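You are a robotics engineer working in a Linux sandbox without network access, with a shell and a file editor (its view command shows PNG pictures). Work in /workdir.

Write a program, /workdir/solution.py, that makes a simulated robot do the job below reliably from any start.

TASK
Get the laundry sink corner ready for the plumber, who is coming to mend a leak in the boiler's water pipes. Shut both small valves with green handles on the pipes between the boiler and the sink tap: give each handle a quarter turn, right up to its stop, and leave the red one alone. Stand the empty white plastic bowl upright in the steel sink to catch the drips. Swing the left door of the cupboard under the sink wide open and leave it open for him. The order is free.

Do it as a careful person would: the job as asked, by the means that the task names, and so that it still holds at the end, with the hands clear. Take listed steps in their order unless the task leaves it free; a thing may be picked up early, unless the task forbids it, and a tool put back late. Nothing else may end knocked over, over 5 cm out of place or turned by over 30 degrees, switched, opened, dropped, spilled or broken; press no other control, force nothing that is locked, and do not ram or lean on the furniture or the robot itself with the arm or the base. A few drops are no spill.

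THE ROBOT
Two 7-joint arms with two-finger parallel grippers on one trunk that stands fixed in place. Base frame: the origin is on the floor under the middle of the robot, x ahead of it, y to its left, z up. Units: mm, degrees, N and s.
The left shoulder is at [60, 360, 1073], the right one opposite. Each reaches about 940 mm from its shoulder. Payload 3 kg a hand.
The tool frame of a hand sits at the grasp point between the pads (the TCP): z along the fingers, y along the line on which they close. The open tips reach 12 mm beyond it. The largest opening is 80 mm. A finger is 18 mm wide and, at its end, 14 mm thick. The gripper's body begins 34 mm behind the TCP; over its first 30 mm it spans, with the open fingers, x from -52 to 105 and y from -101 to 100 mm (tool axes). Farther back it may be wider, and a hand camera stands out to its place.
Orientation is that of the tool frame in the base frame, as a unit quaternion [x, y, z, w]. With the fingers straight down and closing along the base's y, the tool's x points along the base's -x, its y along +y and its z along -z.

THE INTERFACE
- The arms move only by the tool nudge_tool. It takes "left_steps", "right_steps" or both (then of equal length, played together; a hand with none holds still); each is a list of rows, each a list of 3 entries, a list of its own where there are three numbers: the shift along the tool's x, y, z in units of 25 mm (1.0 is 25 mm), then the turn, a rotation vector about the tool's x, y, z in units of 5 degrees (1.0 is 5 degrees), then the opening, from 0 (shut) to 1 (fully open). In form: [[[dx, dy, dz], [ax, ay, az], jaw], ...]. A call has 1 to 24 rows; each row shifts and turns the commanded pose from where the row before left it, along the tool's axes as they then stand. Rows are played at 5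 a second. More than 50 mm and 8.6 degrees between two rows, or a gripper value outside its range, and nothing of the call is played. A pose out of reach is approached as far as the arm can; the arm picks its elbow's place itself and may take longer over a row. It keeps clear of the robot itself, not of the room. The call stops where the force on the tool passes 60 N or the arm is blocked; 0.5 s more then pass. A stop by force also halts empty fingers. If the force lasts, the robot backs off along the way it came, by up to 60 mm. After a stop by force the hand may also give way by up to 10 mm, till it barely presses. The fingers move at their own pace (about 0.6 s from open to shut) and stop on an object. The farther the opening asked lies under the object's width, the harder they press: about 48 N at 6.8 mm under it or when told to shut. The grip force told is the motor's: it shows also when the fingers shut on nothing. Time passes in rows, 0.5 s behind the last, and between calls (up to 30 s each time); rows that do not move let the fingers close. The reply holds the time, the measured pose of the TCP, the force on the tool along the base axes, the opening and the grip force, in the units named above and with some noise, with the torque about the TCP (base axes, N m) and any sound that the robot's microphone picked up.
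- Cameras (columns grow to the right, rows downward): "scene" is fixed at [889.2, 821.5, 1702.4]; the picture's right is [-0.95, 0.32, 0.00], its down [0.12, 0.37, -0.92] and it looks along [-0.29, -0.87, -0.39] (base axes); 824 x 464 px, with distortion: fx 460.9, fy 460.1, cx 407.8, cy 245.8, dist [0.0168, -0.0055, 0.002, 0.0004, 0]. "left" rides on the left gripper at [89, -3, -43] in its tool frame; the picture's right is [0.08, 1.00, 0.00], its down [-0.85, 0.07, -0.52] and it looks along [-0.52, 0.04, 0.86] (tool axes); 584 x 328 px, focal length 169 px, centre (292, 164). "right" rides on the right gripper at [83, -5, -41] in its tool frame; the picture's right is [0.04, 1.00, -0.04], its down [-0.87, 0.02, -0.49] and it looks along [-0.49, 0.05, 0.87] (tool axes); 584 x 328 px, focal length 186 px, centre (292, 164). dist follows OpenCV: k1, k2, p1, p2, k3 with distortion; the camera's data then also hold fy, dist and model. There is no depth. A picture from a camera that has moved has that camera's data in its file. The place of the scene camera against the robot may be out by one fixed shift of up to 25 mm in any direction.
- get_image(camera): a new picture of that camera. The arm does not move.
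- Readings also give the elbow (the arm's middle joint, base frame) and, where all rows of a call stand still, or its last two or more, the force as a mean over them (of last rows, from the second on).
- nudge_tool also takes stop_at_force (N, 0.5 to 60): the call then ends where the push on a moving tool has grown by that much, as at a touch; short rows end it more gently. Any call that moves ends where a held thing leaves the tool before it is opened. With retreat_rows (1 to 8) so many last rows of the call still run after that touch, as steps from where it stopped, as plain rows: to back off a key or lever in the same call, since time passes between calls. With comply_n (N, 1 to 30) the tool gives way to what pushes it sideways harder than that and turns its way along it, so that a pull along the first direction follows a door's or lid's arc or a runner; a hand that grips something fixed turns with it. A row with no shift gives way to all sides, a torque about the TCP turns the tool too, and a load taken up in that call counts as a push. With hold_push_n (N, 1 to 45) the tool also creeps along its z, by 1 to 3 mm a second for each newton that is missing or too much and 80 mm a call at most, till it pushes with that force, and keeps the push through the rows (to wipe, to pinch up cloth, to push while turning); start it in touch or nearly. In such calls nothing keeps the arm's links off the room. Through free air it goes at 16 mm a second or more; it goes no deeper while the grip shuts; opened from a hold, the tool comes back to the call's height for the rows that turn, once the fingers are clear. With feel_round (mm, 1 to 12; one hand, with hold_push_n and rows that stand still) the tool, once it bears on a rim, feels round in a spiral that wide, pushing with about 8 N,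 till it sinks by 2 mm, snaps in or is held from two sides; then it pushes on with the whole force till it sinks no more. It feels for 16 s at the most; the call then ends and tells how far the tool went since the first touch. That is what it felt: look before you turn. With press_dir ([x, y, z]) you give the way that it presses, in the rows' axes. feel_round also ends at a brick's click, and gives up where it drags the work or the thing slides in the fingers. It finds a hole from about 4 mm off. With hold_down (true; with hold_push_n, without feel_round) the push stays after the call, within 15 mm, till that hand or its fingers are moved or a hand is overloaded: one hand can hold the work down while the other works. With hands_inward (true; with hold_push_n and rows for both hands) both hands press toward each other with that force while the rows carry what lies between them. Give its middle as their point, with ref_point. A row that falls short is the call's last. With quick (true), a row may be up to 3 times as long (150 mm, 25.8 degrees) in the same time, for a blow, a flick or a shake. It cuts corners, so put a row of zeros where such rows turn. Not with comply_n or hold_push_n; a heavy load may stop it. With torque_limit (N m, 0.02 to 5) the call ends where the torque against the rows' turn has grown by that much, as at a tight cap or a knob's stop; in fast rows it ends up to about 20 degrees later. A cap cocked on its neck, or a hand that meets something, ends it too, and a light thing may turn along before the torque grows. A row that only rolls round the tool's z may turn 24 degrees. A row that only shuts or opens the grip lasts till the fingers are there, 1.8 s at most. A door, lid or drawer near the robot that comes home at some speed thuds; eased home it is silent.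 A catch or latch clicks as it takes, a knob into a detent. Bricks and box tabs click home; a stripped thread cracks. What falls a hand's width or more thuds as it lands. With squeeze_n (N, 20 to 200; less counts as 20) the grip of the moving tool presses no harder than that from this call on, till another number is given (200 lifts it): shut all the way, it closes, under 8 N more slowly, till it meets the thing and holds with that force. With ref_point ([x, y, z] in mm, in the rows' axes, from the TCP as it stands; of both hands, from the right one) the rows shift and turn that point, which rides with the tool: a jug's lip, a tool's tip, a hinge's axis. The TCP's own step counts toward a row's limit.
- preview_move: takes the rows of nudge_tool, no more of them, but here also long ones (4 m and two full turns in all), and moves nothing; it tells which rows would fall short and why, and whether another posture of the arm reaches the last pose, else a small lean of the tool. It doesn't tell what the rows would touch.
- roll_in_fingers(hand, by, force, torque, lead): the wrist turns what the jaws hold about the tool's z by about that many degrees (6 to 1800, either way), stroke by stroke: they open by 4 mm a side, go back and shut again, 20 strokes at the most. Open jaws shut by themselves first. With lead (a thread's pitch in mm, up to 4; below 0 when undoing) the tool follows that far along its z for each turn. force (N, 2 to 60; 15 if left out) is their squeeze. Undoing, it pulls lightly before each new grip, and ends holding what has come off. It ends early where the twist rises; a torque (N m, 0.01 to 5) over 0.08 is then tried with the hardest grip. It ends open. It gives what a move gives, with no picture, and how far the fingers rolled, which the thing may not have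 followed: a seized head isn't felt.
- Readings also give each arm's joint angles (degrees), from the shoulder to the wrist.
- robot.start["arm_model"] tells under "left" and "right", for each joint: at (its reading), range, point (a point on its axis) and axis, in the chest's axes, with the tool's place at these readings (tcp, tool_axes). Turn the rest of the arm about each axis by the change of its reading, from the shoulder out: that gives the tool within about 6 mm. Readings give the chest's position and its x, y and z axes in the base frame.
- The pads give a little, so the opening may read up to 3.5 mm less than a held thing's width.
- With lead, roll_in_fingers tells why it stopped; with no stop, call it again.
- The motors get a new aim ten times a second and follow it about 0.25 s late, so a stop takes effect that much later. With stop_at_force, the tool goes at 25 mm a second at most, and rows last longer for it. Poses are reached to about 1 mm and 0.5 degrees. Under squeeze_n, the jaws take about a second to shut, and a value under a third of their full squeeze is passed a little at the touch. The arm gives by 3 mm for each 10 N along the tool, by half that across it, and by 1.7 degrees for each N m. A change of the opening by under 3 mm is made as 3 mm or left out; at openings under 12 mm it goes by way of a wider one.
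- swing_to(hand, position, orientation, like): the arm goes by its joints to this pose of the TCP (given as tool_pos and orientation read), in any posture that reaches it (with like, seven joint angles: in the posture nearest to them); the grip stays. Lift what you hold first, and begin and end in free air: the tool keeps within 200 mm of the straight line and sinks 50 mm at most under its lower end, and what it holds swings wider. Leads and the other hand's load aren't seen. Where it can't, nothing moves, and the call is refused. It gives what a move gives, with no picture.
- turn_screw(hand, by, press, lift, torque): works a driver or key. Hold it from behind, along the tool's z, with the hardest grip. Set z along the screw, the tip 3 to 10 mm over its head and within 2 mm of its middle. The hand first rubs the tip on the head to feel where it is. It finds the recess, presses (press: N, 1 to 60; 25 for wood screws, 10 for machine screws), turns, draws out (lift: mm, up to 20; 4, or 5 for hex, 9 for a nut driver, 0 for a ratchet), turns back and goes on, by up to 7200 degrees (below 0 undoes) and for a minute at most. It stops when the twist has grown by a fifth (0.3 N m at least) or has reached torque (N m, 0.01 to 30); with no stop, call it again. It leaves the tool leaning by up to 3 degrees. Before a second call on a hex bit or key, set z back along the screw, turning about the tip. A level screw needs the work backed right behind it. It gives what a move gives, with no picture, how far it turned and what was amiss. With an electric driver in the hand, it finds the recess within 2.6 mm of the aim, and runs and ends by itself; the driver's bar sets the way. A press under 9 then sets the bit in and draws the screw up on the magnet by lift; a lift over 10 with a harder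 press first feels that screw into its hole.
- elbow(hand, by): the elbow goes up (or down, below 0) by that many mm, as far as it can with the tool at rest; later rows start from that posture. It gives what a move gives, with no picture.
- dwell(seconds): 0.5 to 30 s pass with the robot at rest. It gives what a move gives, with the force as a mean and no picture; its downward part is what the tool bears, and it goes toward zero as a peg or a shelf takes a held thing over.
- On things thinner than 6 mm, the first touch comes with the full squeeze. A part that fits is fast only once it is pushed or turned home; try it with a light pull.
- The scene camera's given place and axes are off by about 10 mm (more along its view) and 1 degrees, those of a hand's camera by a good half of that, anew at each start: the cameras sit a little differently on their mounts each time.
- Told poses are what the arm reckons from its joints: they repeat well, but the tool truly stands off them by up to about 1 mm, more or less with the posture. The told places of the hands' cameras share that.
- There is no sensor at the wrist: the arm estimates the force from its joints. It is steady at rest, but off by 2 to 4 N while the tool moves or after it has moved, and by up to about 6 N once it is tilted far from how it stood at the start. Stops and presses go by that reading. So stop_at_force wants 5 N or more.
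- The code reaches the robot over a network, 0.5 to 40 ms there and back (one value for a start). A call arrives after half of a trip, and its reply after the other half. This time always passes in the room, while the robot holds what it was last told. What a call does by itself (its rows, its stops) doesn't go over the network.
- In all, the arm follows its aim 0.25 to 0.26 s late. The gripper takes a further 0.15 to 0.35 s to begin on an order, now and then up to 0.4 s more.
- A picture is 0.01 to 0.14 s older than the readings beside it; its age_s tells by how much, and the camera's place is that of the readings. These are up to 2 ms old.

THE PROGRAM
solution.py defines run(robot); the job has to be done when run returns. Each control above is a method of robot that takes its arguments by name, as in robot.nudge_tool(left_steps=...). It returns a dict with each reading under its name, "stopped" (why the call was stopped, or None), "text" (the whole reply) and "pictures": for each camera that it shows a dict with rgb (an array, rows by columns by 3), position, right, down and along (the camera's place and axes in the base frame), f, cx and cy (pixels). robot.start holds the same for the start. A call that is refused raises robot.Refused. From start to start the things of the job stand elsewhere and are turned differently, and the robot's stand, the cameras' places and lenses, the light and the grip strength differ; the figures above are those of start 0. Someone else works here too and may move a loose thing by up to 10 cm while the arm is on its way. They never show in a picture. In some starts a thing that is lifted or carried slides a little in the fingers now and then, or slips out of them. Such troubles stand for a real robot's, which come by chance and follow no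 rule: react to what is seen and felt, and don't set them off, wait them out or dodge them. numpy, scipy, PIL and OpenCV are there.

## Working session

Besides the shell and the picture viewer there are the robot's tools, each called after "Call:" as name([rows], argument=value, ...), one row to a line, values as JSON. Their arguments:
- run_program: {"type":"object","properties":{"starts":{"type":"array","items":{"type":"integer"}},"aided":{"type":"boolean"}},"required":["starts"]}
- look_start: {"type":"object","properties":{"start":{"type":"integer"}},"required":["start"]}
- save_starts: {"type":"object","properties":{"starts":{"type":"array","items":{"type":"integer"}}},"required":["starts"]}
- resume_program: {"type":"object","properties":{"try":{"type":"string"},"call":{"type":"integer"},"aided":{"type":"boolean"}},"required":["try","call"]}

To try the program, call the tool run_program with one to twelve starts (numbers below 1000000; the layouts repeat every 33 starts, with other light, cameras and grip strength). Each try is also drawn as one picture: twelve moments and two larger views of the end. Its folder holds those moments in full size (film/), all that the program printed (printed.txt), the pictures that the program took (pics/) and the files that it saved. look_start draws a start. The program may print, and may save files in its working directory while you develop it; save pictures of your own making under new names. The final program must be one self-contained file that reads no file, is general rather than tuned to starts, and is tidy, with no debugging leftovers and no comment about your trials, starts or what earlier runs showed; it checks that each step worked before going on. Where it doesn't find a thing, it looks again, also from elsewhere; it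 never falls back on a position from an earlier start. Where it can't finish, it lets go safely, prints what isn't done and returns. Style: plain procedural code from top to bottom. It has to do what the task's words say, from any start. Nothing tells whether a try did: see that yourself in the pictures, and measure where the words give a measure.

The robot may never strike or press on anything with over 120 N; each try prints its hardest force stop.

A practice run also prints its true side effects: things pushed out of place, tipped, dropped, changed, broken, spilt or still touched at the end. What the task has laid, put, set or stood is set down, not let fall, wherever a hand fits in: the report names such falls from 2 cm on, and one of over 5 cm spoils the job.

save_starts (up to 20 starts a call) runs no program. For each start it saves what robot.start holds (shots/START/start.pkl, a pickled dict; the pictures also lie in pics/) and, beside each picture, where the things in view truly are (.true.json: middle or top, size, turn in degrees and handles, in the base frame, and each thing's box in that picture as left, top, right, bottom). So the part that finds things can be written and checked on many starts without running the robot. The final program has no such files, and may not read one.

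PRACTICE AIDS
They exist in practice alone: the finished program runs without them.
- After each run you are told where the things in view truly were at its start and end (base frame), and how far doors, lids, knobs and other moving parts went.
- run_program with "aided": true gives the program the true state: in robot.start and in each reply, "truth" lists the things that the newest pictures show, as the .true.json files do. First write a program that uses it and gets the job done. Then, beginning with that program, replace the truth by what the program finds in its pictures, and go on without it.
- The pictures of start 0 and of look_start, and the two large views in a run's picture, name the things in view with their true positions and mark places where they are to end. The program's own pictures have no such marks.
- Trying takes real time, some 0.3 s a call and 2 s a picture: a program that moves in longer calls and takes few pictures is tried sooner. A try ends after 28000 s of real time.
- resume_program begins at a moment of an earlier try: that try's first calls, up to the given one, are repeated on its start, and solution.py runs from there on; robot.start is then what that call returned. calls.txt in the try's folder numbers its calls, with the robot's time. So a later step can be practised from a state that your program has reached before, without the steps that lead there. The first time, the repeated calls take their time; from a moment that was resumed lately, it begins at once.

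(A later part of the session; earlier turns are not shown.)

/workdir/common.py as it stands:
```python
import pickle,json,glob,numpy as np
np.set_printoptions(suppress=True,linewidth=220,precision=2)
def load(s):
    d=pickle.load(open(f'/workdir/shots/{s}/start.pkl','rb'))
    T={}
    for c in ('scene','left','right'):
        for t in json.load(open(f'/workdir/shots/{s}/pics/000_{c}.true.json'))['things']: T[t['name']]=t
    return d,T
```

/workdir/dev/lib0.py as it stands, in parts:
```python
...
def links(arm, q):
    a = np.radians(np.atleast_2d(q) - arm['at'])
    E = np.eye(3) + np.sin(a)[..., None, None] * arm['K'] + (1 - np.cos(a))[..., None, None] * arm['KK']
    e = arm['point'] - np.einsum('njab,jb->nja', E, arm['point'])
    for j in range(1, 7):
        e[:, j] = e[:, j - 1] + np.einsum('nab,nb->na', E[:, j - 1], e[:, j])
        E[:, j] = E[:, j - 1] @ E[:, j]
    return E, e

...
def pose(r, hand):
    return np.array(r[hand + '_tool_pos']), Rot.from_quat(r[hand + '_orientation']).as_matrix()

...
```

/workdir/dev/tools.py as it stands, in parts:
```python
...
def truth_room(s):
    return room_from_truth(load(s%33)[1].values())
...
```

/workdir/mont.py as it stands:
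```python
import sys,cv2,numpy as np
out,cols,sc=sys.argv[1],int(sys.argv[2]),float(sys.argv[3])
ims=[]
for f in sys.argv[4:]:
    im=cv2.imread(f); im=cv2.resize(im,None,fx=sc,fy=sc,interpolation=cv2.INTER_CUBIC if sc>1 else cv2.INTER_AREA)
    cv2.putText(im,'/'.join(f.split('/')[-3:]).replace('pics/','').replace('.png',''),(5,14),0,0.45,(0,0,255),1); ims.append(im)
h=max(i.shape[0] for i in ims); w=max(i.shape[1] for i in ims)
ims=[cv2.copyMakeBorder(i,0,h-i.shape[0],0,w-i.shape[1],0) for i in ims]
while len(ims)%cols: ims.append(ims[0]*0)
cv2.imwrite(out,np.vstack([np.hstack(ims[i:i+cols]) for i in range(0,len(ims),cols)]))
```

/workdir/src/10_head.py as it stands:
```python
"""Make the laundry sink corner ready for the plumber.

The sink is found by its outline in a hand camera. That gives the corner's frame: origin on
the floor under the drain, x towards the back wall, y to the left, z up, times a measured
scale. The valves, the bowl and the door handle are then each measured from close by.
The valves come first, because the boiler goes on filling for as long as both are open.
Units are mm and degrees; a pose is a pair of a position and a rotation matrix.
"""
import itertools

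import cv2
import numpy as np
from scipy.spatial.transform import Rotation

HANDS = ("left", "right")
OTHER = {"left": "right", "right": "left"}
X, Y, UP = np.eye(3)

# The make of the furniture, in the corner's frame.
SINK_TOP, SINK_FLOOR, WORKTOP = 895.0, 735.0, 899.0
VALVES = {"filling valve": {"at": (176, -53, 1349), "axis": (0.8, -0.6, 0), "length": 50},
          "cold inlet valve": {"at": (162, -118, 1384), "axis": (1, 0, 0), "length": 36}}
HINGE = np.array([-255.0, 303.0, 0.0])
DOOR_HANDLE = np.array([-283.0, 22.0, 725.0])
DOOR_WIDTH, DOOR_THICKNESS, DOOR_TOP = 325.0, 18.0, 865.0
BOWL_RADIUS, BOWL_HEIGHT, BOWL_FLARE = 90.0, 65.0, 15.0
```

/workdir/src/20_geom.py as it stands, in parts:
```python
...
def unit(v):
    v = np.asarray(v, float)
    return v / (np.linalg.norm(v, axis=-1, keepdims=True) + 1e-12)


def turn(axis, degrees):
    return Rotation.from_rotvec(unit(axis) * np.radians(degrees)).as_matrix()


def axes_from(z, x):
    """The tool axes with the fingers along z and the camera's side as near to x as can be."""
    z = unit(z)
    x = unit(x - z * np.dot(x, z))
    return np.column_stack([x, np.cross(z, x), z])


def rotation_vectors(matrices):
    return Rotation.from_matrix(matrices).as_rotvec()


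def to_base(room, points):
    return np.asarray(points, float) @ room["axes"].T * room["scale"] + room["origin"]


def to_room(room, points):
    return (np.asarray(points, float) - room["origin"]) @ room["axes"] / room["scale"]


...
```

View /workdir/start0/pics/000_scene.png

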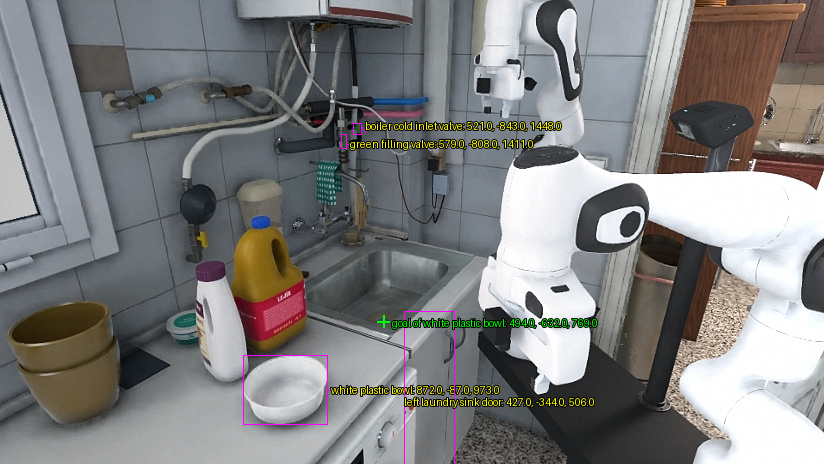

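```bash
cd /workdir && cat dev/ex3.py; ls runs/010_start0 runs/009_start5 runs/008_start1/pics runs/007_start2/pics; cat runs/010_start0/printed.txt | head -70; python3 -c "
from common import *
d,T=load(0)
print(d.keys()); print(d['arm_model']['right']); 
for k,v in T.items(): print(v)
"
```

```text
def run(robot):
    c = setup(robot); room = room_from_truth(robot.start['truth'])
    def tr(f, *a):
        try: f(*a)
        except Exception as e: print('fail', e)
    tr(joints, c, 'right', [-4, -35, -1, 86, -13, 109, 20], 40)
    for q in ([-4, -42, -1, 100, -13, 100, 20], [-4, -48, -1, 110, -13, 90, 20], [-4, -55, -1, 122, -13, 80, 20], [-9, -53, -8, 122, -30, 71, 32]):
        tr(joints, c, 'right', q, 200)
    tr(joints, c, 'right', [-30, -30, 0, 120, 0, 90, -30], 40)
    h = 'left'
    def P(p, z, x): return to_base(room, p), room['R'] @ frame(z, x)
    tr(swings, c, h, *P([-450, 250, 1100], [0.5, 0, -1], [-1, 0, 0]), 50)
    robot.get_image(camera='left')
    line(c, h, *P([-350, 60, 800], [0.75, 0, -1], [-1, 0, 0]))
    robot.get_image(camera='left'); robot.get_image(camera='scene')
    line(c, h, *P([-313, 22, 760], [0.75, 0, -1], [-1, 0, 0]), jaw=0.45)
    robot.get_image(camera='left'); robot.get_image(camera='scene'); robot.get_image(camera='right')
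    line(c, h, *P([-283, 22, 730], [0.75, 0, -1], [-1, 0, 0]), stop_at_force=10)
    grip(c, h, 0)
    robot.get_image(camera='left'); robot.get_image(camera='scene')
    H = to_base(room, [-254.7, 303.1, 0]); a, A = pose(c.r, h)
    for d in (0.5, 1, 2, 4, 8, 16, 25, 35):
        Z = turn([0, 0, -1], d)
        line(c, h, H + Z @ (a - H), Z @ A, mm=10, tag='door %s' % d)
    robot.get_image(camera='left'); robot.get_image(camera='scene'); robot.get_image(camera='right')
    grip(c, h, 0.45)
    a, A = pose(c.r, h)
    line(c, h, a - 60 * A[:, 2], A)
    line(c, h, a - 60 * A[:, 2] + [0, 0, 250], A)
    robot.get_image(camera='left'); robot.get_image(camera='scene'); robot.get_image(camera='right')
    tr(swing, c, h, *P([-200, 400, 1000], [0, 0, -1], [-1, 0, 0]))
    tr(swing, c, h, *P([-200, 400, 925], [0, 0, -1], [-1, 0, 0]))
    tr(swing, c, h, *P([-200, 400, 902], [0, 0, -1], [-1, 0, 0]))
runs/007_start2/pics:
000_left.json
000_left.png
000_right.json
000_right.png
000_scene.json
000_scene.png

runs/008_start1/pics:
000_left.json
000_left.png
000_right.json
000_right.png
000_scene.json
000_scene.png
002_right.json
002_right.png
004_right.json
004_right.png
007_right.json
007_right.png
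008_scene.json
008_scene.png
017_right.json
017_right.png

runs/009_start5:
calls.txt
film
film.png
pics
printed.txt
solution.py

runs/010_start0:
calls.txt
film
film.png
pics
printed.txt
solution.py
swing [ -4 -35  -1  86 -13 109  20] t 1.7  [-0.3 -0.2 -0.3] [ 0.2 -0.1  0.1] F [1.5, 0.2, 0.3] Tz -0.0 gap 80.1 q [ -5 -35  -1  86 -13 109  20] [90.0, 90.0, 0.0]
swing [ -4 -42  -1 100 -13 100  20] t 2.8  [0.2 0.2 0.2] [-0.1  0.1  0. ] F [2.3, -0.4, 0.8] Tz -0.11 gap 80.1 q [ -4 -42  -1 100 -13 100  20] [90.0, 90.0, 0.0]
swing [ -4 -48  -1 110 -13  90  20] t 3.8  [ 0.  -0.4  0.1] [0.3 0.1 0. ] F [1.1, 1.0, 0.4] Tz -0.08 gap 80.1 q [ -4 -48  -1 110 -13  90  20] [90.0, 90.0, 0.0]
swing [ -4 -55  -1 122 -13  80  20] t 4.8  [0.2 0.2 0.5] [ 0.   0.2 -0.2] F [1.4, 1.0, 0.5] Tz -0.16 gap 80.1 q [ -3 -55  -1 122 -14  80  20] [90.0, 90.0, 0.0]
swing [ -9 -53  -8 122 -30  71  32] t 5.9  [-0.4 -0.2 -0. ] [-0.3 -0.1 -0. ] F [1.2, -0.7, 0.5] Tz -0.25 gap 80.1 q [-10 -53  -8 122 -29  70  31] [90.0, 90.0, 0.0]
swing [-20 -42  -4 121 -14  80   1] t 7.3  [0.2 0.1 0.4] [ 0.2 -0.2 -0.1] F [3.7, 0.9, 1.0] Tz -0.17 gap 80.1 q [-20 -42  -4 121 -15  80   1] [90.0, 90.0, 0.0]
swing [-30 -30   0 120   0  90 -30] t 8.8  [ 0.1  0.2 -0.1] [ 0.1 -0.2  0. ] F [1.0, -0.1, 1.2] Tz -0.11 gap 80.1 q [-30 -30   0 120   0  90 -30] [90.0, 90.0, 0.0]
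swing [ 15 -10  13 110   2  66   4] t 10.2  [-0.2  0.   0.2] [-0.2  0.4  0.1] F [-0.5, 1.1, 0.3] Tz -0.04 gap 80.1 q [ 14 -10  14 110   2  66   4] [90.0, 90.0, 0.0]
swing [ 29 -14  27 130   3  37   8] t 11.6  [-0.2 -0.5  0.7] [-0.3 -0.1 -0.1] F [-0.1, 0.6, -1.5] Tz -0.12 gap 80.1 q [ 27 -15  29 130   4  37   8] [90.0, 90.0, 0.0]
line t 15.3  [-0.8  0.  -0.3] [0.2 0.2 0.2] F [0.1, 0.8, -0.9] Tz -0.21 gap 80.1 q [ 55  43  16 100 -86  20  94] [90.0, 90.0, 0.0]
line t 16.9  [-0.7  0.1  0.7] [ 0.1 -0.1 -0.2] F [-0.5, 0.3, -1.0] Tz -0.11 gap 35.7 q [ 58  55  17  85 -82  24  90] [90.0, 90.0, 0.0]
line t 19.3  [ 0.1 -0.1  0.2] [ 0.1 -0.1 -0.2] F [-0.8, 0.5, -0.8] Tz -0.16 gap 35.7 q [ 58  64  17  74 -79  24  84] [90.0, 90.0, 0.0]
grip t 20.4    F [-0.7, 1.0, -0.3] Tz 0.05 gap 10.5 q [ 58  64  17  74 -79  24  84] [90.0, 90.0, 0.0]
door 0.5 t 21.1  [ 1.3 -2.   0. ] [-0.2 -0.  -0.2] F [2.1, -4.8, -0.6] Tz -0.13 gap 10.5 q [ 58  64  17  74 -79  24  84] [90.0, 90.0, 0.0]
door 1 t 21.8  [ 2.7 -3.6  0. ] [-0.2 -0.1 -0.2] F [8.2, -20.0, -2.1] Tz -0.15 gap 10.5 q [ 58  64  17  74 -80  23  84] [90.0, 90.0, 0.1]
door 2 t 22.5  [-3.6  5.6  0.1] [ 0.6 -0.2  0.9] F [-0.7, -0.1, -0.3] Tz 0.17 gap 10.8 q [ 58  61  16  78 -83  21  87] [90.0, 90.0, 3.3]
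door 4 t 23.2  [ 0.4 -0.5  0.1] [-0.4  0.  -0.4] F [1.6, -0.9, -1.0] Tz -0.04 gap 10.5 q [ 58  61  16  79 -83  20  87] [90.0, 90.0, 3.9]
door 8 t 24.4  [-0.2  0.5  0. ] [-0.2  0.2 -0.1] F [1.9, 2.5, -0.3] Tz -0.23 gap 10.8 q [ 58  58  14  84 -88  16  89] [90.0, 90.0, 8.1]
door 16 t 25.7  [  6.4 -14.8   0.2] [-1.8  0.2 -2.4] F [0.6, 0.1, -1.1] Tz 0.11 gap 10.8 q [ 58  55  13  89 -95  11  93] [90.0, 90.0, 12.8]
door 25 t 26.4  [ 19.7 -59.1   0.2] [-7.2  0.2 -9.6] F [0.3, 0.8, -1.2] Tz -0.16 gap 10.8 q [ 58  55  13  89 -95  11  93] [90.0, 90.0, 12.8]
door 35 t 30.4  [0.2 0.2 0.7] [ 0.4 -0.4  0.5] F [-2.0, -0.9, 0.4] Tz 0.33 gap 10.5 q [ 84  49 -23 120 -42 -33  37] [90.0, 90.0, 35.0]
grip t 31.4    F [-0.7, 1.7, -0.4] Tz -0.07 gap 35.7 q [ 84  49 -22 120 -43 -33  37] [90.0, 90.0, 35.1]
line t 32.5  [-0.7 -0.7 -0.3] [ 0.1 -0.   0.2] F [-1.8, 1.0, -0.1] Tz -0.04 gap 35.7 q [ 82  37 -20 131 -41 -32  30] [90.0, 90.0, 35.1]
line t 35.4  [ 0.8 -1.1  0.6] [-0.   0.2  0. ] F [-0.4, 0.4, -0.4] Tz -0.04 gap 35.7 q [-26  23  94 135 -46  14  20] [90.0, 90.0, 35.1]
fail attempt to get argmin of an empty sequence
fail attempt to get argmin of an empty sequence
fail attempt to get argmin of an empty sequence
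dict_keys(['stopped', 'text', 'time', 'left_tool_pos', 'left_orientation', 'left_force', 'left_wrist_torque', 'left_finger_gap', 'left_gripper_force', 'left_joint angles', 'left_elbow', 'right_tool_pos', 'right_orientation', 'right_force', 'right_wrist_torque', 'right_finger_gap', 'right_gripper_force', 'right_joint angles', 'right_elbow', 'chest position', 'chest axes', 'pictures', 'arm_model'])
{'at': [2.73, -17.56, 5.04, 50.71, 2.68, 146.83, 9.69], 'range': [[-164.0, 164.0], [-99.0, 99.0], [-164.0, 164.0], [6.0, 174.0], [-164.0, 164.0], [-33.0, 179.0], [-209.0, 119.0]], 'point': [[60.0, -360.0, 0.0], [60.0, -360.0, 0.0], [-35.3, -364.5, 301.3], [42.7, -353.6, 326.1], [181.5, -325.4, 692.4], [181.5, -325.4, 692.4], [268.1, -310.6, 585.3]], 'axis': [[0.0, 0.0, 1.0], [-0.0476, 0.9989, 0.0], [-0.3014, -0.0144, 0.9534], [-0.1311, 0.991, -0.0265], [0.5401, 0.0938, 0.8364], [-0.1699, 0.9855, -0.0009], [-0.001, -0.001, -1.0]], 'slides': [False, False, False, False, False, False, False], 'tcp': [268.0, -310.7, 485.3], 'tool_axes': [[-1.0, -0.0016, 0.001], [-0.0016, 1.0, -0.001], [-0.001, -0.001, -1.0]]}
{'name': 'green filling valve', 'centre': [579.0, -808.0, 1411.0], 'handles': [[578.0, -805.0, 1411.0]], 'moves': 'turns', 'axis': [-0.1, 0.99, 0.0], 'pivot': [581.0, -826.0, 1411.0], 'now': 90.0, 'shut_open': [0.0, 90.0], 'box': [4, 280, 44, 310]}
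{'name': 'boiler cold inlet valve', 'centre': [521.0, -843.0, 1448.0], 'handles': [[518.0, -840.0, 1448.0]], 'moves': 'turns', 'axis': [-0.68, 0.73, 0.0], 'pivot': [533.0, -856.0, 1448.0], 'now': 90.0, 'shut_open': [0.0, 90.0]}
{'name': 'white plastic bowl', 'centre': [872.0, -87.0, 973.0], 'size': [184.0, 180.0, 66.0], 'yaw': 85.0, 'tilt': 0, 'foot_top_z': [940.0, 1006.0], 'box': [313, 209, 352, 242]}
{'name': 'sink', 'top': [494.0, -632.0, 769.0], 'size': [321.0, 471.0], 'yaw': 133.0}
{'name': 'left laundry sink door', 'centre': [427.0, -344.0, 506.0], 'handles': [[309.0, -400.0, 759.0]], 'moves': 'turns', 'axis': [0.0, 0.0, -1.0], 'pivot': [545.0, -221.0, 106.0], 'now': 0.0, 'shut_open': [0.0, 105.0], 'box': [252, 77, 304, 148]}
```

```bash
cd /workdir && cat > /tmp/r.py <<'E'
import sys; sys.path[:0]=['/workdir/dev']
from tools import *
for s in range(33):
    d,T=load(s); r=truth_room(s); D=T['left laundry sink door']; B=T['white plastic bowl']
    b=np.array(B['centre'])
    print(s,'yaw %.0f s %.2f'%(r['yaw'],r['s']),'hinge',D['pivot'][:2],'edge minx %.0f'%(D['pivot'][0]-328*r['s']),'now',D['now'],'bowl',to_room(r,b).round(),B['size'],'dR %.0f dL %.0f'%(np.hypot(*(b[:2]-[60,-360])),np.hypot(*(b[:2]-[60,360]))), 'sinkR %.0f sinkL %.0f'%(np.hypot(*(r['t'][:2]-[60,-360])),np.hypot(*(r['t'][:2]-[60,360]))), to_room(r,D['centre']).round())
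E
python3 /tmp/r.py; ls runs/010_start0/pics; python3 mont.py /tmp/m.png 3 0.9 runs/010_start0/pics/0[1-9]*_left.png
```

```text
0 yaw -47 s 1.05 hinge [545.0, -221.0] edge minx 202 now 0.0 bowl [-136.  620.  930.] [184.0, 180.0, 66.0] dR 857 dL 927 sinkR 512 sinkL 1083 [-245.  141.  483.]
1 yaw -39 s 1.00 hinge [504.0, -129.0] edge minx 175 now 0.0 bowl [-184.  629.  931.] [187.0, 182.0, 64.0] dR 832 dL 759 sinkR 480 sinkL 994 [-245.  140.  483.]
2 yaw -43 s 1.05 hinge [565.0, -95.0] edge minx 219 now 0.0 bowl [-139.  717.  932.] [195.0, 190.0, 70.0] dR 1023 dL 917 sinkR 507 sinkL 997 [-246.  140.  483.]
3 yaw -40 s 1.04 hinge [517.0, -166.0] edge minx 177 now 0.0 bowl [-144.  726.  930.] [183.0, 179.0, 66.0] dR 944 dL 866 sinkR 508 sinkL 1043 [-246.  141.  483.]
4 yaw -38 s 1.00 hinge [501.0, -112.0] edge minx 172 now 0.0 bowl [-116.  685.  932.] [189.0, 185.0, 66.0] dR 914 dL 829 sinkR 477 sinkL 980 [-246.  140.  483.]
5 yaw -4 s 1.01 hinge [497.0, 198.0] edge minx 166 now 0.0 bowl [-153.  561.  931.] [180.0, 175.0, 67.0] dR 984 dL 565 sinkR 711 sinkL 828 [-246.  141.  482.]
6 yaw -44 s 1.04 hinge [508.0, -177.0] edge minx 166 now 0.0 bowl [-200.  630.  932.] [188.0, 184.0, 69.0] dR 823 dL 797 sinkR 478 sinkL 1038 [-246.  141.  483.]
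7 yaw -40 s 1.04 hinge [529.0, -145.0] edge minx 186 now 0.0 bowl [-181.  555.  930.] [186.0, 181.0, 65.0] dR 787 dL 780 sinkR 511 sinkL 1033 [-246.  140.  483.]
8 yaw -42 s 1.00 hinge [517.0, -159.0] edge minx 188 now 0.0 bowl [-140.  615.  930.] [183.0, 179.0, 63.0] dR 832 dL 835 sinkR 485 sinkL 1018 [-246.  141.  483.]
9 yaw -5 s 1.03 hinge [522.0, 154.0] edge minx 185 now 0.0 bowl [-104.  551.  932.] [183.0, 178.0, 68.0] dR 988 dL 641 sinkR 717 sinkL 879 [-246.  140.  483.]
10 yaw 6 s 0.94 hinge [493.0, -112.0] edge minx 184 now 0.0 bowl [-134.  427.  931.] [175.0, 170.0, 62.0] dR 652 dL 634 sinkR 703 sinkL 1013 [-246.  140.  483.]
11 yaw -3 s 0.93 hinge [520.0, -237.0] edge minx 214 now 0.0 bowl [-204.  474.  931.] [176.0, 171.0, 60.0] dR 587 dL 680 sinkR 702 sinkL 1123 [-246.  140.  483.]
12 yaw -6 s 1.01 hinge [520.0, 166.0] edge minx 189 now 0.0 bowl [-91. 476. 932.] [189.0, 184.0, 67.0] dR 937 dL 644 sinkR 710 sinkL 862 [-245.  141.  483.]
13 yaw -5 s 1.02 hinge [525.0, 160.0] edge minx 190 now 0.0 bowl [-123.  496.  931.] [184.0, 179.0, 66.0] dR 937 dL 618 sinkR 719 sinkL 875 [-246.  141.  483.]
14 yaw -41 s 1.02 hinge [533.0, -133.0] edge minx 197 now 0.0 bowl [-184.  634.  932.] [189.0, 184.0, 67.0] dR 867 dL 804 sinkR 497 sinkL 1011 [-246.  140.  482.]
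15 yaw 4 s 0.91 hinge [501.0, -238.0] edge minx 202 now 0.0 bowl [-116.  568.  931.] [170.0, 165.0, 59.0] dR 663 dL 650 sinkR 706 sinkL 1101 [-246.  140.  483.]
16 yaw -49 s 1.05 hinge [568.0, -157.0] edge minx 224 now 0.0 bowl [-127.  502.  931.] [192.0, 187.0, 68.0] dR 790 dL 894 sinkR 491 sinkL 1029 [-247.  140.  483.]
17 yaw -43 s 1.00 hinge [523.0, -177.0] edge minx 194 now 0.0 bowl [-174.  715.  931.] [187.0, 182.0, 66.0] dR 911 dL 852 sinkR 494 sinkL 1035 [-246.  141.  483.]
18 yaw -41 s 0.93 hinge [506.0, -112.0] edge minx 201 now 0.0 bowl [-179.  622.  931.] [164.0, 160.0, 60.0] dR 814 dL 751 sinkR 459 sinkL 950 [-246.  140.  483.]
19 yaw -41 s 1.00 hinge [531.0, -134.0] edge minx 202 now 0.0 bowl [-161.  558.  930.] [179.0, 175.0, 63.0] dR 794 dL 798 sinkR 493 sinkL 1004 [-246.  141.  483.]
20 yaw 4 s 0.93 hinge [486.0, -235.0] edge minx 182 now 0.0 bowl [-126.  657.  930.] [163.0, 159.0, 58.0] dR 696 dL 582 sinkR 695 sinkL 1096 [-246.  141.  482.]
21 yaw -45 s 1.01 hinge [522.0, -158.0] edge minx 190 now 0.0 bowl [-139.  572.  932.] [191.0, 186.0, 68.0] dR 800 dL 843 sinkR 470 sinkL 1011 [-246.  141.  483.]
22 yaw -42 s 1.01 hinge [515.0, -116.0] edge minx 185 now 0.0 bowl [-167.  650.  930.] [191.0, 186.0, 64.0] dR 876 dL 805 sinkR 464 sinkL 977 [-246.  141.  483.]
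23 yaw -39 s 1.02 hinge [578.0, -102.0] edge minx 245 now 0.0 bowl [-83. 427. 932.] [187.0, 182.0, 67.0] dR 773 dL 872 sinkR 545 sinkL 1011 [-246.  140.  483.]
24 yaw -47 s 1.03 hinge [512.0, -217.0] edge minx 174 now 0.0 bowl [-166.  685.  931.] [186.0, 181.0, 67.0] dR 873 dL 887 sinkR 479 sinkL 1060 [-247.  141.  483.]
25 yaw -2 s 0.98 hinge [467.0, 157.0] edge minx 146 now 0.0 bowl [-210.  609.  931.] [182.0, 177.0, 65.0] dR 936 dL 472 sinkR 678 sinkL 821 [-246.  141.  482.]
26 yaw -5 s 0.92 hinge [471.0, -228.0] edge minx 168 now 0.0 bowl [-192.  514.  931.] [168.0, 164.0, 60.0] dR 582 dL 629 sinkR 642 sinkL 1083 [-246.  141.  483.]
27 yaw -41 s 1.05 hinge [608.0, -155.0] edge minx 262 now 0.0 bowl [-130.  502.  931.] [193.0, 189.0, 70.0] dR 832 dL 902 sinkR 579 sinkL 1076 [-246.  141.  483.]
28 yaw -45 s 1.04 hinge [535.0, -203.0] edge minx 193 now 0.0 bowl [-102.  552.  932.] [188.0, 183.0, 70.0] dR 804 dL 915 sinkR 508 sinkL 1069 [-246.  141.  483.]
29 yaw -7 s 1.03 hinge [498.0, 181.0] edge minx 159 now 0.0 bowl [-89. 585. 932.] [182.0, 178.0, 68.0] dR 1034 dL 648 sinkR 693 sinkL 843 [-246.  140.  482.]
30 yaw -41 s 1.03 hinge [525.0, -96.0] edge minx 187 now 0.0 bowl [-183.  422.  930.] [184.0, 179.0, 65.0] dR 675 dL 727 sinkR 483 sinkL 979 [-246.  141.  483.]
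31 yaw -40 s 0.93 hinge [488.0, -122.0] edge minx 183 now 0.0 bowl [-120.  535.  931.] [169.0, 165.0, 60.0] dR 737 dL 773 sinkR 446 sinkL 951 [-246.  141.  483.]
32 yaw -43 s 1.05 hinge [538.0, -174.0] edge minx 193 now 0.0 bowl [-147.  484.  932.] [191.0, 187.0, 70.0] dR 734 dL 835 sinkR 514 sinkL 1055 [-246.  140.  482.]
000_left.json
000_left.png
000_right.json
000_right.png
000_scene.json
000_scene.png
012_left.json
012_left.png
014_left.json
014_left.png
015_scene.json
015_scene.png
017_left.json
017_left.png
018_scene.json
018_scene.png
019_right.json
019_right.png
022_left.json
022_left.png
023_scene.json
023_scene.png
033_left.json
033_left.png
034_scene.json
034_scene.png
035_right.json
035_right.png
039_left.json
039_left.png
040_scene.json
040_scene.png
041_right.json
041_right.png
```

View /tmp/m.png

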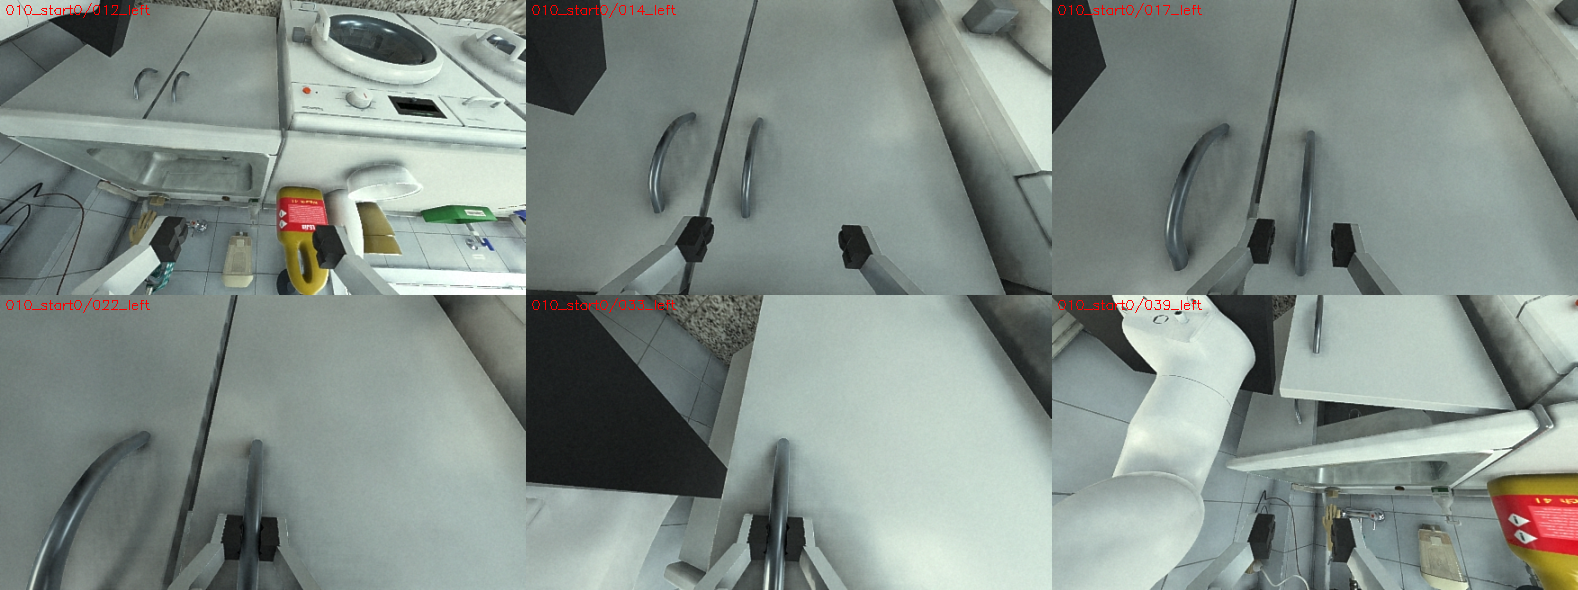

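```bash
cd /workdir && cat > src/30_plan.py <<'E'
# ---------------------------------------------------------------- the arms and what is in their way

def make_arm(start, hand):
    model, chest = start["arm_model"][hand], np.array(start["chest axes"])
    points = np.vstack([model["point"], model["tcp"]]) @ chest + start["chest position"]
    axes = unit(model["axis"]) @ chest
    low, high = np.array(model["range"]).T
    return {"at": np.array(model["at"]), "low": low, "high": high, "axes": axes, "shoulder": points[0],
            "links": np.diff(points, axis=0), "tool": (np.array(model["tool_axes"]) @ chest).T,
            "cross": np.array([np.cross(np.eye(3), axis) for axis in axes]),
            "side": 1 if hand == "right" else -1}


def chain(arm, joints):
    """For many postures: a point on each joint's axis, these axes, the TCP and the tool axes."""
    angles = np.radians(np.reshape(joints, (-1, 7)) - arm["at"])[..., None, None]
    turns = np.eye(3) + np.sin(angles) * arm["cross"] + (1 - np.cos(angles)) * (arm["cross"] @ arm["cross"])
    for j in range(1, 7):
        turns[:, j] = turns[:, j - 1] @ turns[:, j]
    links = np.einsum("njab,jb->nja", turns, arm["links"])
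    ends = arm["shoulder"] + np.cumsum(links, axis=1)
    return ends - links, np.einsum("njab,jb->nja", turns, arm["axes"]), ends[:, 6], turns[:, 6]


def solve(arm, joints, positions, tools, rounds):
    """Postures near these for many poses; also which were reached, and how far from singular."""
    for _ in range(rounds):
        points, axes, tcp, tool = chain(arm, joints)
        error = np.hstack([(positions - tcp) / 300, rotation_vectors(tools @ tool.transpose(0, 2, 1))])
        rates = np.concatenate([np.cross(axes, tcp[:, None] - points) / 300, axes], axis=2)
        square = rates.transpose(0, 2, 1) @ rates
        step = np.degrees(rates @ np.linalg.solve(square + 0.003 * np.eye(6), error[..., None]))[..., 0]
        step *= 25 / np.maximum(25, np.abs(step).max(1, keepdims=True))
        joints = np.clip(joints + step, arm["low"], arm["high"])
    return joints, np.linalg.norm(error, axis=1) < 0.004, np.sqrt(np.abs(np.linalg.eigvalsh(square)[:, 0]))


def arm_balls(arm, joints, in_hand):
    """Centres and radii of balls that cover the arm, the hand and what is given in tool axes."""
    points, axes, tcp, tool = chain(arm, joints)
    joint, first, second = ARM_BALLS[:, [0, 1, 3]].astype(int).T - 1
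    on_arm = (points[:, joint] + axes[:, first] * ARM_BALLS[:, 2:3]
              + axes[:, second] * ARM_BALLS[:, 4:5] * arm["side"])
    balls = np.vstack([HAND_BALLS, in_hand])
    on_hand = tcp[:, None] + balls[:, :3] @ tool.transpose(0, 2, 1)
    return np.concatenate([on_arm, on_hand], axis=1), np.append(ARM_BALLS[:, 5], balls[:, 3])


def rod(start, end, radius):
    """An obstacle is a box with rounded edges: centre, axes, half sizes and radius."""
    return ((start + end) / 2, axes_from(end - start, (0.6, 0.7, 0.4)),
            np.linalg.norm(end - start) / 2 * UP, radius)


def block(room, low, high):
    return to_base(room, np.add(low, high) / 2), room["axes"], np.subtract(high, low) / 2 * room["scale"], 0


def door_frame(room, angle):
    """The corner's frame, carried along by the door as it opens."""
    return {"origin": to_base(room, HINGE - turn(UP, -angle) @ HINGE),
            "axes": room["axes"] @ turn(UP, -angle), "scale": room["scale"]}


def obstacles(job, hand, without=None):
    other = job["arms"][OTHER[hand]]
    points, axes, tcp, tool = (part[0] for part in chain(other, joints_of(job, OTHER[hand])))
    things = [block(BASE, low, high) for low, high in ROBOT_BLOCKS]
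    things += [rod(points[0] - 300 * UP, points[0], 80), rod(points[0], points[2], 75),
               rod(points[0] - 70 * axes[1], points[0] + 70 * axes[1], 65),
               rod(points[3], points[5] - 200 * axes[4], 100), rod(points[5] - 200 * axes[4], points[5], 100),
               rod(tcp - 220 * tool[:, 2], tcp - 70 * tool[:, 2], 110)]
    room = job["room"]
    if room:
        things += [block(room, low, high) for low, high in ROOM_BLOCKS]
        things += [rod(*to_base(room, (start, end)), radius) for start, end, radius in ROOM_RODS]
        if without != "door":
            things.append(block(door_frame(room, job["door"]), *DOOR_BLOCK))
        if without != "bowl" and job["bowl"]:
            radius, height = job["bowl"]["radius"], BOWL_HEIGHT * room["scale"]
            things.append((job["bowl"]["rim"] - height / 2 * UP, room["axes"],
                           (radius - height / 2) * (X + Y), height / 2))
    return [np.array(part, np.float32) for part in zip(*things)]


def clearance(arm, joints, things, in_hand):
    """For many postures: the least gap to the obstacles and between the hand and its own arm."""
    centres, radii = arm_balls(arm, joints, in_hand)
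    middles, axes, halves, rounding = things
    flat, outside = centres.reshape(-1, 3).astype(np.float32), 0
    for k in range(3):
        local = flat @ axes[:, :, k].T - (middles * axes[:, :, k]).sum(1)
        outside = outside + np.maximum(np.abs(local) - halves[:, k], 0) ** 2
    gaps = (np.sqrt(outside) - rounding).min(1).reshape(len(centres), -1) - radii
    near, far = ARM_BALLS[:, 0] == 1, len(ARM_BALLS)
    apart = np.linalg.norm(centres[:, far:, None] - centres[:, :far][:, None, near], axis=3)
    own = (apart - ARM_BALLS[near, 5]).min(2) - radii[far:]
    return np.minimum(gaps[:, FIXED_BALLS:].min(1), own.min(1))


def plan_strokes(job, hand, strokes, without=None, seeds=12):
    """Rank the ways to run strokes, each a cost and a list of poses, best first.

    A way is a merit, a stroke's number and the posture to begin it in. It counts for more the
    farther the arm stays from obstacles, joint limits and singular postures, and the nearer it begins.
    """
    arm, now, things = job["arms"][hand], joints_of(job, hand), obstacles(job, hand, without)
    positions = np.array([[pose[0] for pose in poses] for _, poses in strokes])
    tools = np.array([[pose[1] for pose in poses] for _, poses in strokes])
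    wrists = positions - 207 * tools[..., 2]
    which = np.nonzero(np.linalg.norm(wrists - arm["shoulder"], axis=2).max(1) < 805)[0].repeat(seeds)
    joints = job["random"].uniform(arm["low"], arm["high"], (len(which), 7))
    joints += (now - joints) * job["random"].uniform(0.1, 1, (len(which), 1))
    merit, first = np.ones(len(which)), None
    for k in range(positions.shape[1]):
        if not len(which):
            return []
        joints, reached, freedom = solve(arm, joints, positions[which, k], tools[which, k], 6 if k else 18)
        first = first if k else joints
        slack = np.minimum(joints - arm["low"], arm["high"] - joints).min(1)
        merit = np.min([merit, (slack - 3) / 17, (freedom - 0.06) / 0.14], axis=0) * reached
        good = merit > 0
        if good.any():
            merit[good] = np.minimum(merit[good], clearance(arm, joints[good], things, NOTHING) / 30)
        which, joints, first, merit = (part[merit > 0] for part in (which, joints, first, merit))
    merit = merit - np.array([cost for cost, _ in strokes])[which] - np.abs(first - now).max(1) / 300
    return [(merit[n], which[n], first[n]) for n in np.argsort(-merit)]


def plan_route(job, hand, goal):
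    """Postures that lead to goal on free straight lines in joint space, or None."""
    arm, now, things = job["arms"][hand], joints_of(job, hand), obstacles(job, hand)
    fingers = FINGER_BALLS + np.outer((-1, 1), (0, job["reading"][hand + "_finger_gap"] / 2, 0, 0))

    def free(end, others):
        along = np.linspace(0, 1, int(np.abs(others - end).max() / 4) + 2)
        postures = end + (others - end)[:, None] * along[:, None]
        gaps = clearance(arm, postures, things, fingers).reshape(len(others), -1)
        return (gaps > np.minimum(25, gaps[:, :1] - 3 + 0.3 * np.abs(postures - end).max(2))).all(1)

    middle = (now + goal)[None] / 2
    if free(now, middle) and free(goal, middle):
        return [goal]
    vias = now + (goal - now) * job["random"].uniform(0, 1, (1500, 1))
    vias += job["random"].normal(0, 1, vias.shape) * job["random"].uniform(8, 60, (1500, 1))
    vias = np.clip(vias, arm["low"] + 10, arm["high"] - 10)
    vias = vias[clearance(arm, vias, things, fingers) > 40]
    vias = vias[np.argsort(np.linalg.norm(vias - now, axis=1) + np.linalg.norm(vias - goal, axis=1))]
    for first in range(0, len(vias), 20):
        some = vias[first:first + 20]
        some = some[free(goal, some) & free(now, some)]
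        if len(some):
            return [some[0], goal]
    return None


E
cat > src/40_move.py <<'E'
# ---------------------------------------------------------------- moves

def pose_of(job, hand):
    reading = job["reading"]
    return (np.array(reading[hand + "_tool_pos"]),
            Rotation.from_quat(reading[hand + "_orientation"]).as_matrix())


def joints_of(job, hand):
    return np.array(job["reading"][hand + "_joint angles"], float)


def backed_off(pose, distance):
    return pose[0] - distance * pose[1][:, 2], pose[1]


def is_at(job, hand, pose):
    position, axes = pose_of(job, hand)
    return np.linalg.norm(position - pose[0]) < 8 and np.linalg.norm(rotation_vectors(axes.T @ pose[1])) < 0.07


def nudge(job, hand, rows, **options):
    job["reading"] = job["robot"].nudge_tool(**{hand + "_steps": rows}, **options)
    return not job["reading"]["stopped"]


def follow(job, hand, poses, mm=25, degrees=6, jaw=None, **options):
    """Move the tool through poses on straight lines, at most so far a row. True if it arrived."""
    if jaw is not None:
        job["jaw"][hand] = jaw
    (position, axes), rows, passed = pose_of(job, hand), [], []
    for goal, goal_axes in poses:
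        shift, rotation = goal - position, np.degrees(rotation_vectors(axes.T @ goal_axes))
        count = int(max(np.linalg.norm(shift) / mm, np.linalg.norm(rotation) / degrees)) + 1
        for _ in range(count):
            rows.append([(shift @ axes / count / 25).tolist(), (rotation / count / 5).tolist(), job["jaw"][hand]])
            position = position + shift / count
            axes = axes @ turn(rotation, np.linalg.norm(rotation) / count)
            passed.append((position, axes))
    return all(nudge(job, hand, rows[first:first + 24], **options) and is_at(job, hand, passed[:first + 24][-1])
               for first in range(0, len(rows), 24))


def set_jaw(job, hand, jaw, **options):
    """Open or shut the fingers where the hand stands; gives the gap that they come to."""
    job["jaw"][hand] = jaw
    nudge(job, hand, [[[0, 0, 0], [0, 0, 0], jaw]], **options)
    return job["reading"][hand + "_finger_gap"]


def swing(job, hand, goal):
    """Go to a posture in swings short enough to stay on the line in joint space."""
    arm, now = job["arms"][hand], joints_of(job, hand)
    _, _, tcp, tool = chain(arm, np.linspace(now, goal, 12))
    strays = np.linalg.norm(tcp - np.linspace(tcp[0], tcp[-1], 12), axis=1).max() > 110
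    sinks = tcp[:, 2].min() < tcp[[0, -1], 2].min() - 25
    if strays or sinks or np.abs(goal - now).max() > SWING:
        return swing(job, hand, (now + goal) / 2) and swing(job, hand, goal)
    try:
        job["reading"] = job["robot"].swing_to(hand=hand, position=tcp[-1].tolist(), like=goal.tolist(),
                                               orientation=Rotation.from_matrix(tool[-1]).as_quat().tolist())
    except job["robot"].Refused:
        return False
    return not job["reading"]["stopped"] and np.abs(joints_of(job, hand) - goal).max() < 15


def begin_stroke(job, hand, ways):
    """Bring the arm to the start of the best of these ways that it can get to; gives its stroke."""
    for _, number, posture in ways[:10]:
        route = plan_route(job, hand, posture)
        if route and all(swing(job, hand, goal) for goal in route):
            return number
    return None


E
python3 - <<'E'
import re
s=open('/workdir/src/10_head.py').read().rstrip()+'''

# Obstacles as blocks (two corners) and rods (two ends and a radius).
ROOM_BLOCKS = [((-255, -520, 0), (375, 312, 735)),      # cupboard up to the sink's floor
               ((-255, -520, 735), (-162, 312, 895)),   # the four walls of the sink
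               ((162, -520, 735), (375, 312, 895)),
               ((-255, -520, 735), (375, -236, 895)),
               ((-255, 236, 735), (375, 312, 895)),
               ((-275, -520, 868), (-200, 312, 895)),   # its front board
               ((-288, -78, 660), (-255, -66, 795)),    # handle of the right door
               ((-275, 312, 0), (375, 1600, 899)),      # worktop
               ((-310, 325, 0), (0, 1600, 850)),        # washing machine, its dial and its door
               ((-340, 440, 700), (0, 1600, 850)),
               ((-370, 400, 0), (0, 1600, 660)),
               ((-50, 340, 899), (375, 1600, 1300)),    # bottles and pots
               ((245, -520, 895), (600, 1600, 2600)),   # back wall with its taps and pipes
               ((-3000, -900, 0), (600, -505, 2600)),   # side wall
               ((115, -520, 0), (375, -365, 2600)),     # pillar
               ((0, -520, 1080), (115, -440, 2600)),    # sockets
               ((-340, -520, 1550), (-240, -400, 2600)),  # can on the side wall
               ((0, -280, 1660), (375, 200, 2600))]     # boiler
ROOM_RODS = [((207, -88, 1230), (207, -88, 1660), 18), ((212, -125, 1384), (212, -191, 1384), 18),
             ((210, -80, 1224), (108, -76, 1131), 25), ((208, -186, 1220), (208, -186, 1050), 40),
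             ((158, -72, 1700), (192, -18, 1442), 12), ((192, -18, 1442), (216, 39, 1391), 10),
             ((64, -424, 1296), (110, -280, 1280), 12), ((119, -255, 1310), (120, -228, 1394), 3),
             ((120, -228, 1394), (156, -205, 1436), 3), ((156, -205, 1436), (191, -74, 1457), 3)]
DOOR_BLOCK = ((-288, -22, 100), (-237, 303, 865))
BASE = {"origin": np.zeros(3), "axes": np.eye(3), "scale": 1.0}
ROBOT_BLOCKS = [((-400, -490, 0), (165, 490, 745)), ((-330, -90, 0), (-60, 90, 1520))]

# Balls round an arm: at a joint, so far along one joint's axis, so far along another's, radius.
ARM_BALLS = np.array([(1, 1, -270, 2, 0, 90), (1, 1, -150, 2, 0, 80), (1, 1, 0, 2, 70, 65), (1, 1, 0, 2, -70, 65),
                      (1, 3, 120, 2, 0, 80), (1, 3, 230, 2, 0, 70),
                      (4, 3, 0, 4, 55, 62), (4, 3, 0, 4, -55, 62),
                      (5, 5, -290, 6, 0, 68), (5, 5, -210, 6, 10, 65), (5, 5, -110, 6, 70, 45),
                      (5, 5, 0, 6, 75, 58), (5, 5, 0, 6, 0, 56)], float)
FIXED_BALLS = 4
HAND_BALLS = np.array([(0, 0, -220, 56), (0, 0, -150, 50), (0, 55, -125, 36), (0, -55, -125, 36),
                       (0, 25, -68, 36), (0, -25, -68, 36), (0, 70, -72, 35), (0, -70, -72, 35),
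                       (0, 84, -52, 23), (0, -84, -52, 23), (-34, 0, -55, 25), (55, 0, -85, 24),
                       (98, 0, -60, 22)], float)
FINGER_BALLS = np.array([(0, -8, -8, 22), (0, 8, -8, 22)], float)
NOTHING = np.zeros((0, 4))
SWING = 70


'''
open('/workdir/src/10_head.py','w').write(s)
E
python3 mont.py /tmp/m.png 2 1.0 runs/010_start0/pics/023_scene.png runs/010_start0/pics/040_scene.png runs/008_start1/pics/00[2478]_*.png; cat mont.py
```

```text
import sys,cv2,numpy as np
out,cols,sc=sys.argv[1],int(sys.argv[2]),float(sys.argv[3])
ims=[]
for f in sys.argv[4:]:
    im=cv2.imread(f); im=cv2.resize(im,None,fx=sc,fy=sc,interpolation=cv2.INTER_CUBIC if sc>1 else cv2.INTER_AREA)
    cv2.putText(im,'/'.join(f.split('/')[-3:]).replace('pics/','').replace('.png',''),(5,14),0,0.45,(0,0,255),1); ims.append(im)
h=max(i.shape[0] for i in ims); w=max(i.shape[1] for i in ims)
ims=[cv2.copyMakeBorder(i,0,h-i.shape[0],0,w-i.shape[1],0) for i in ims]
while len(ims)%cols: ims.append(ims[0]*0)
cv2.imwrite(out,np.vstack([np.hstack(ims[i:i+cols]) for i in range(0,len(ims),cols)]))
```

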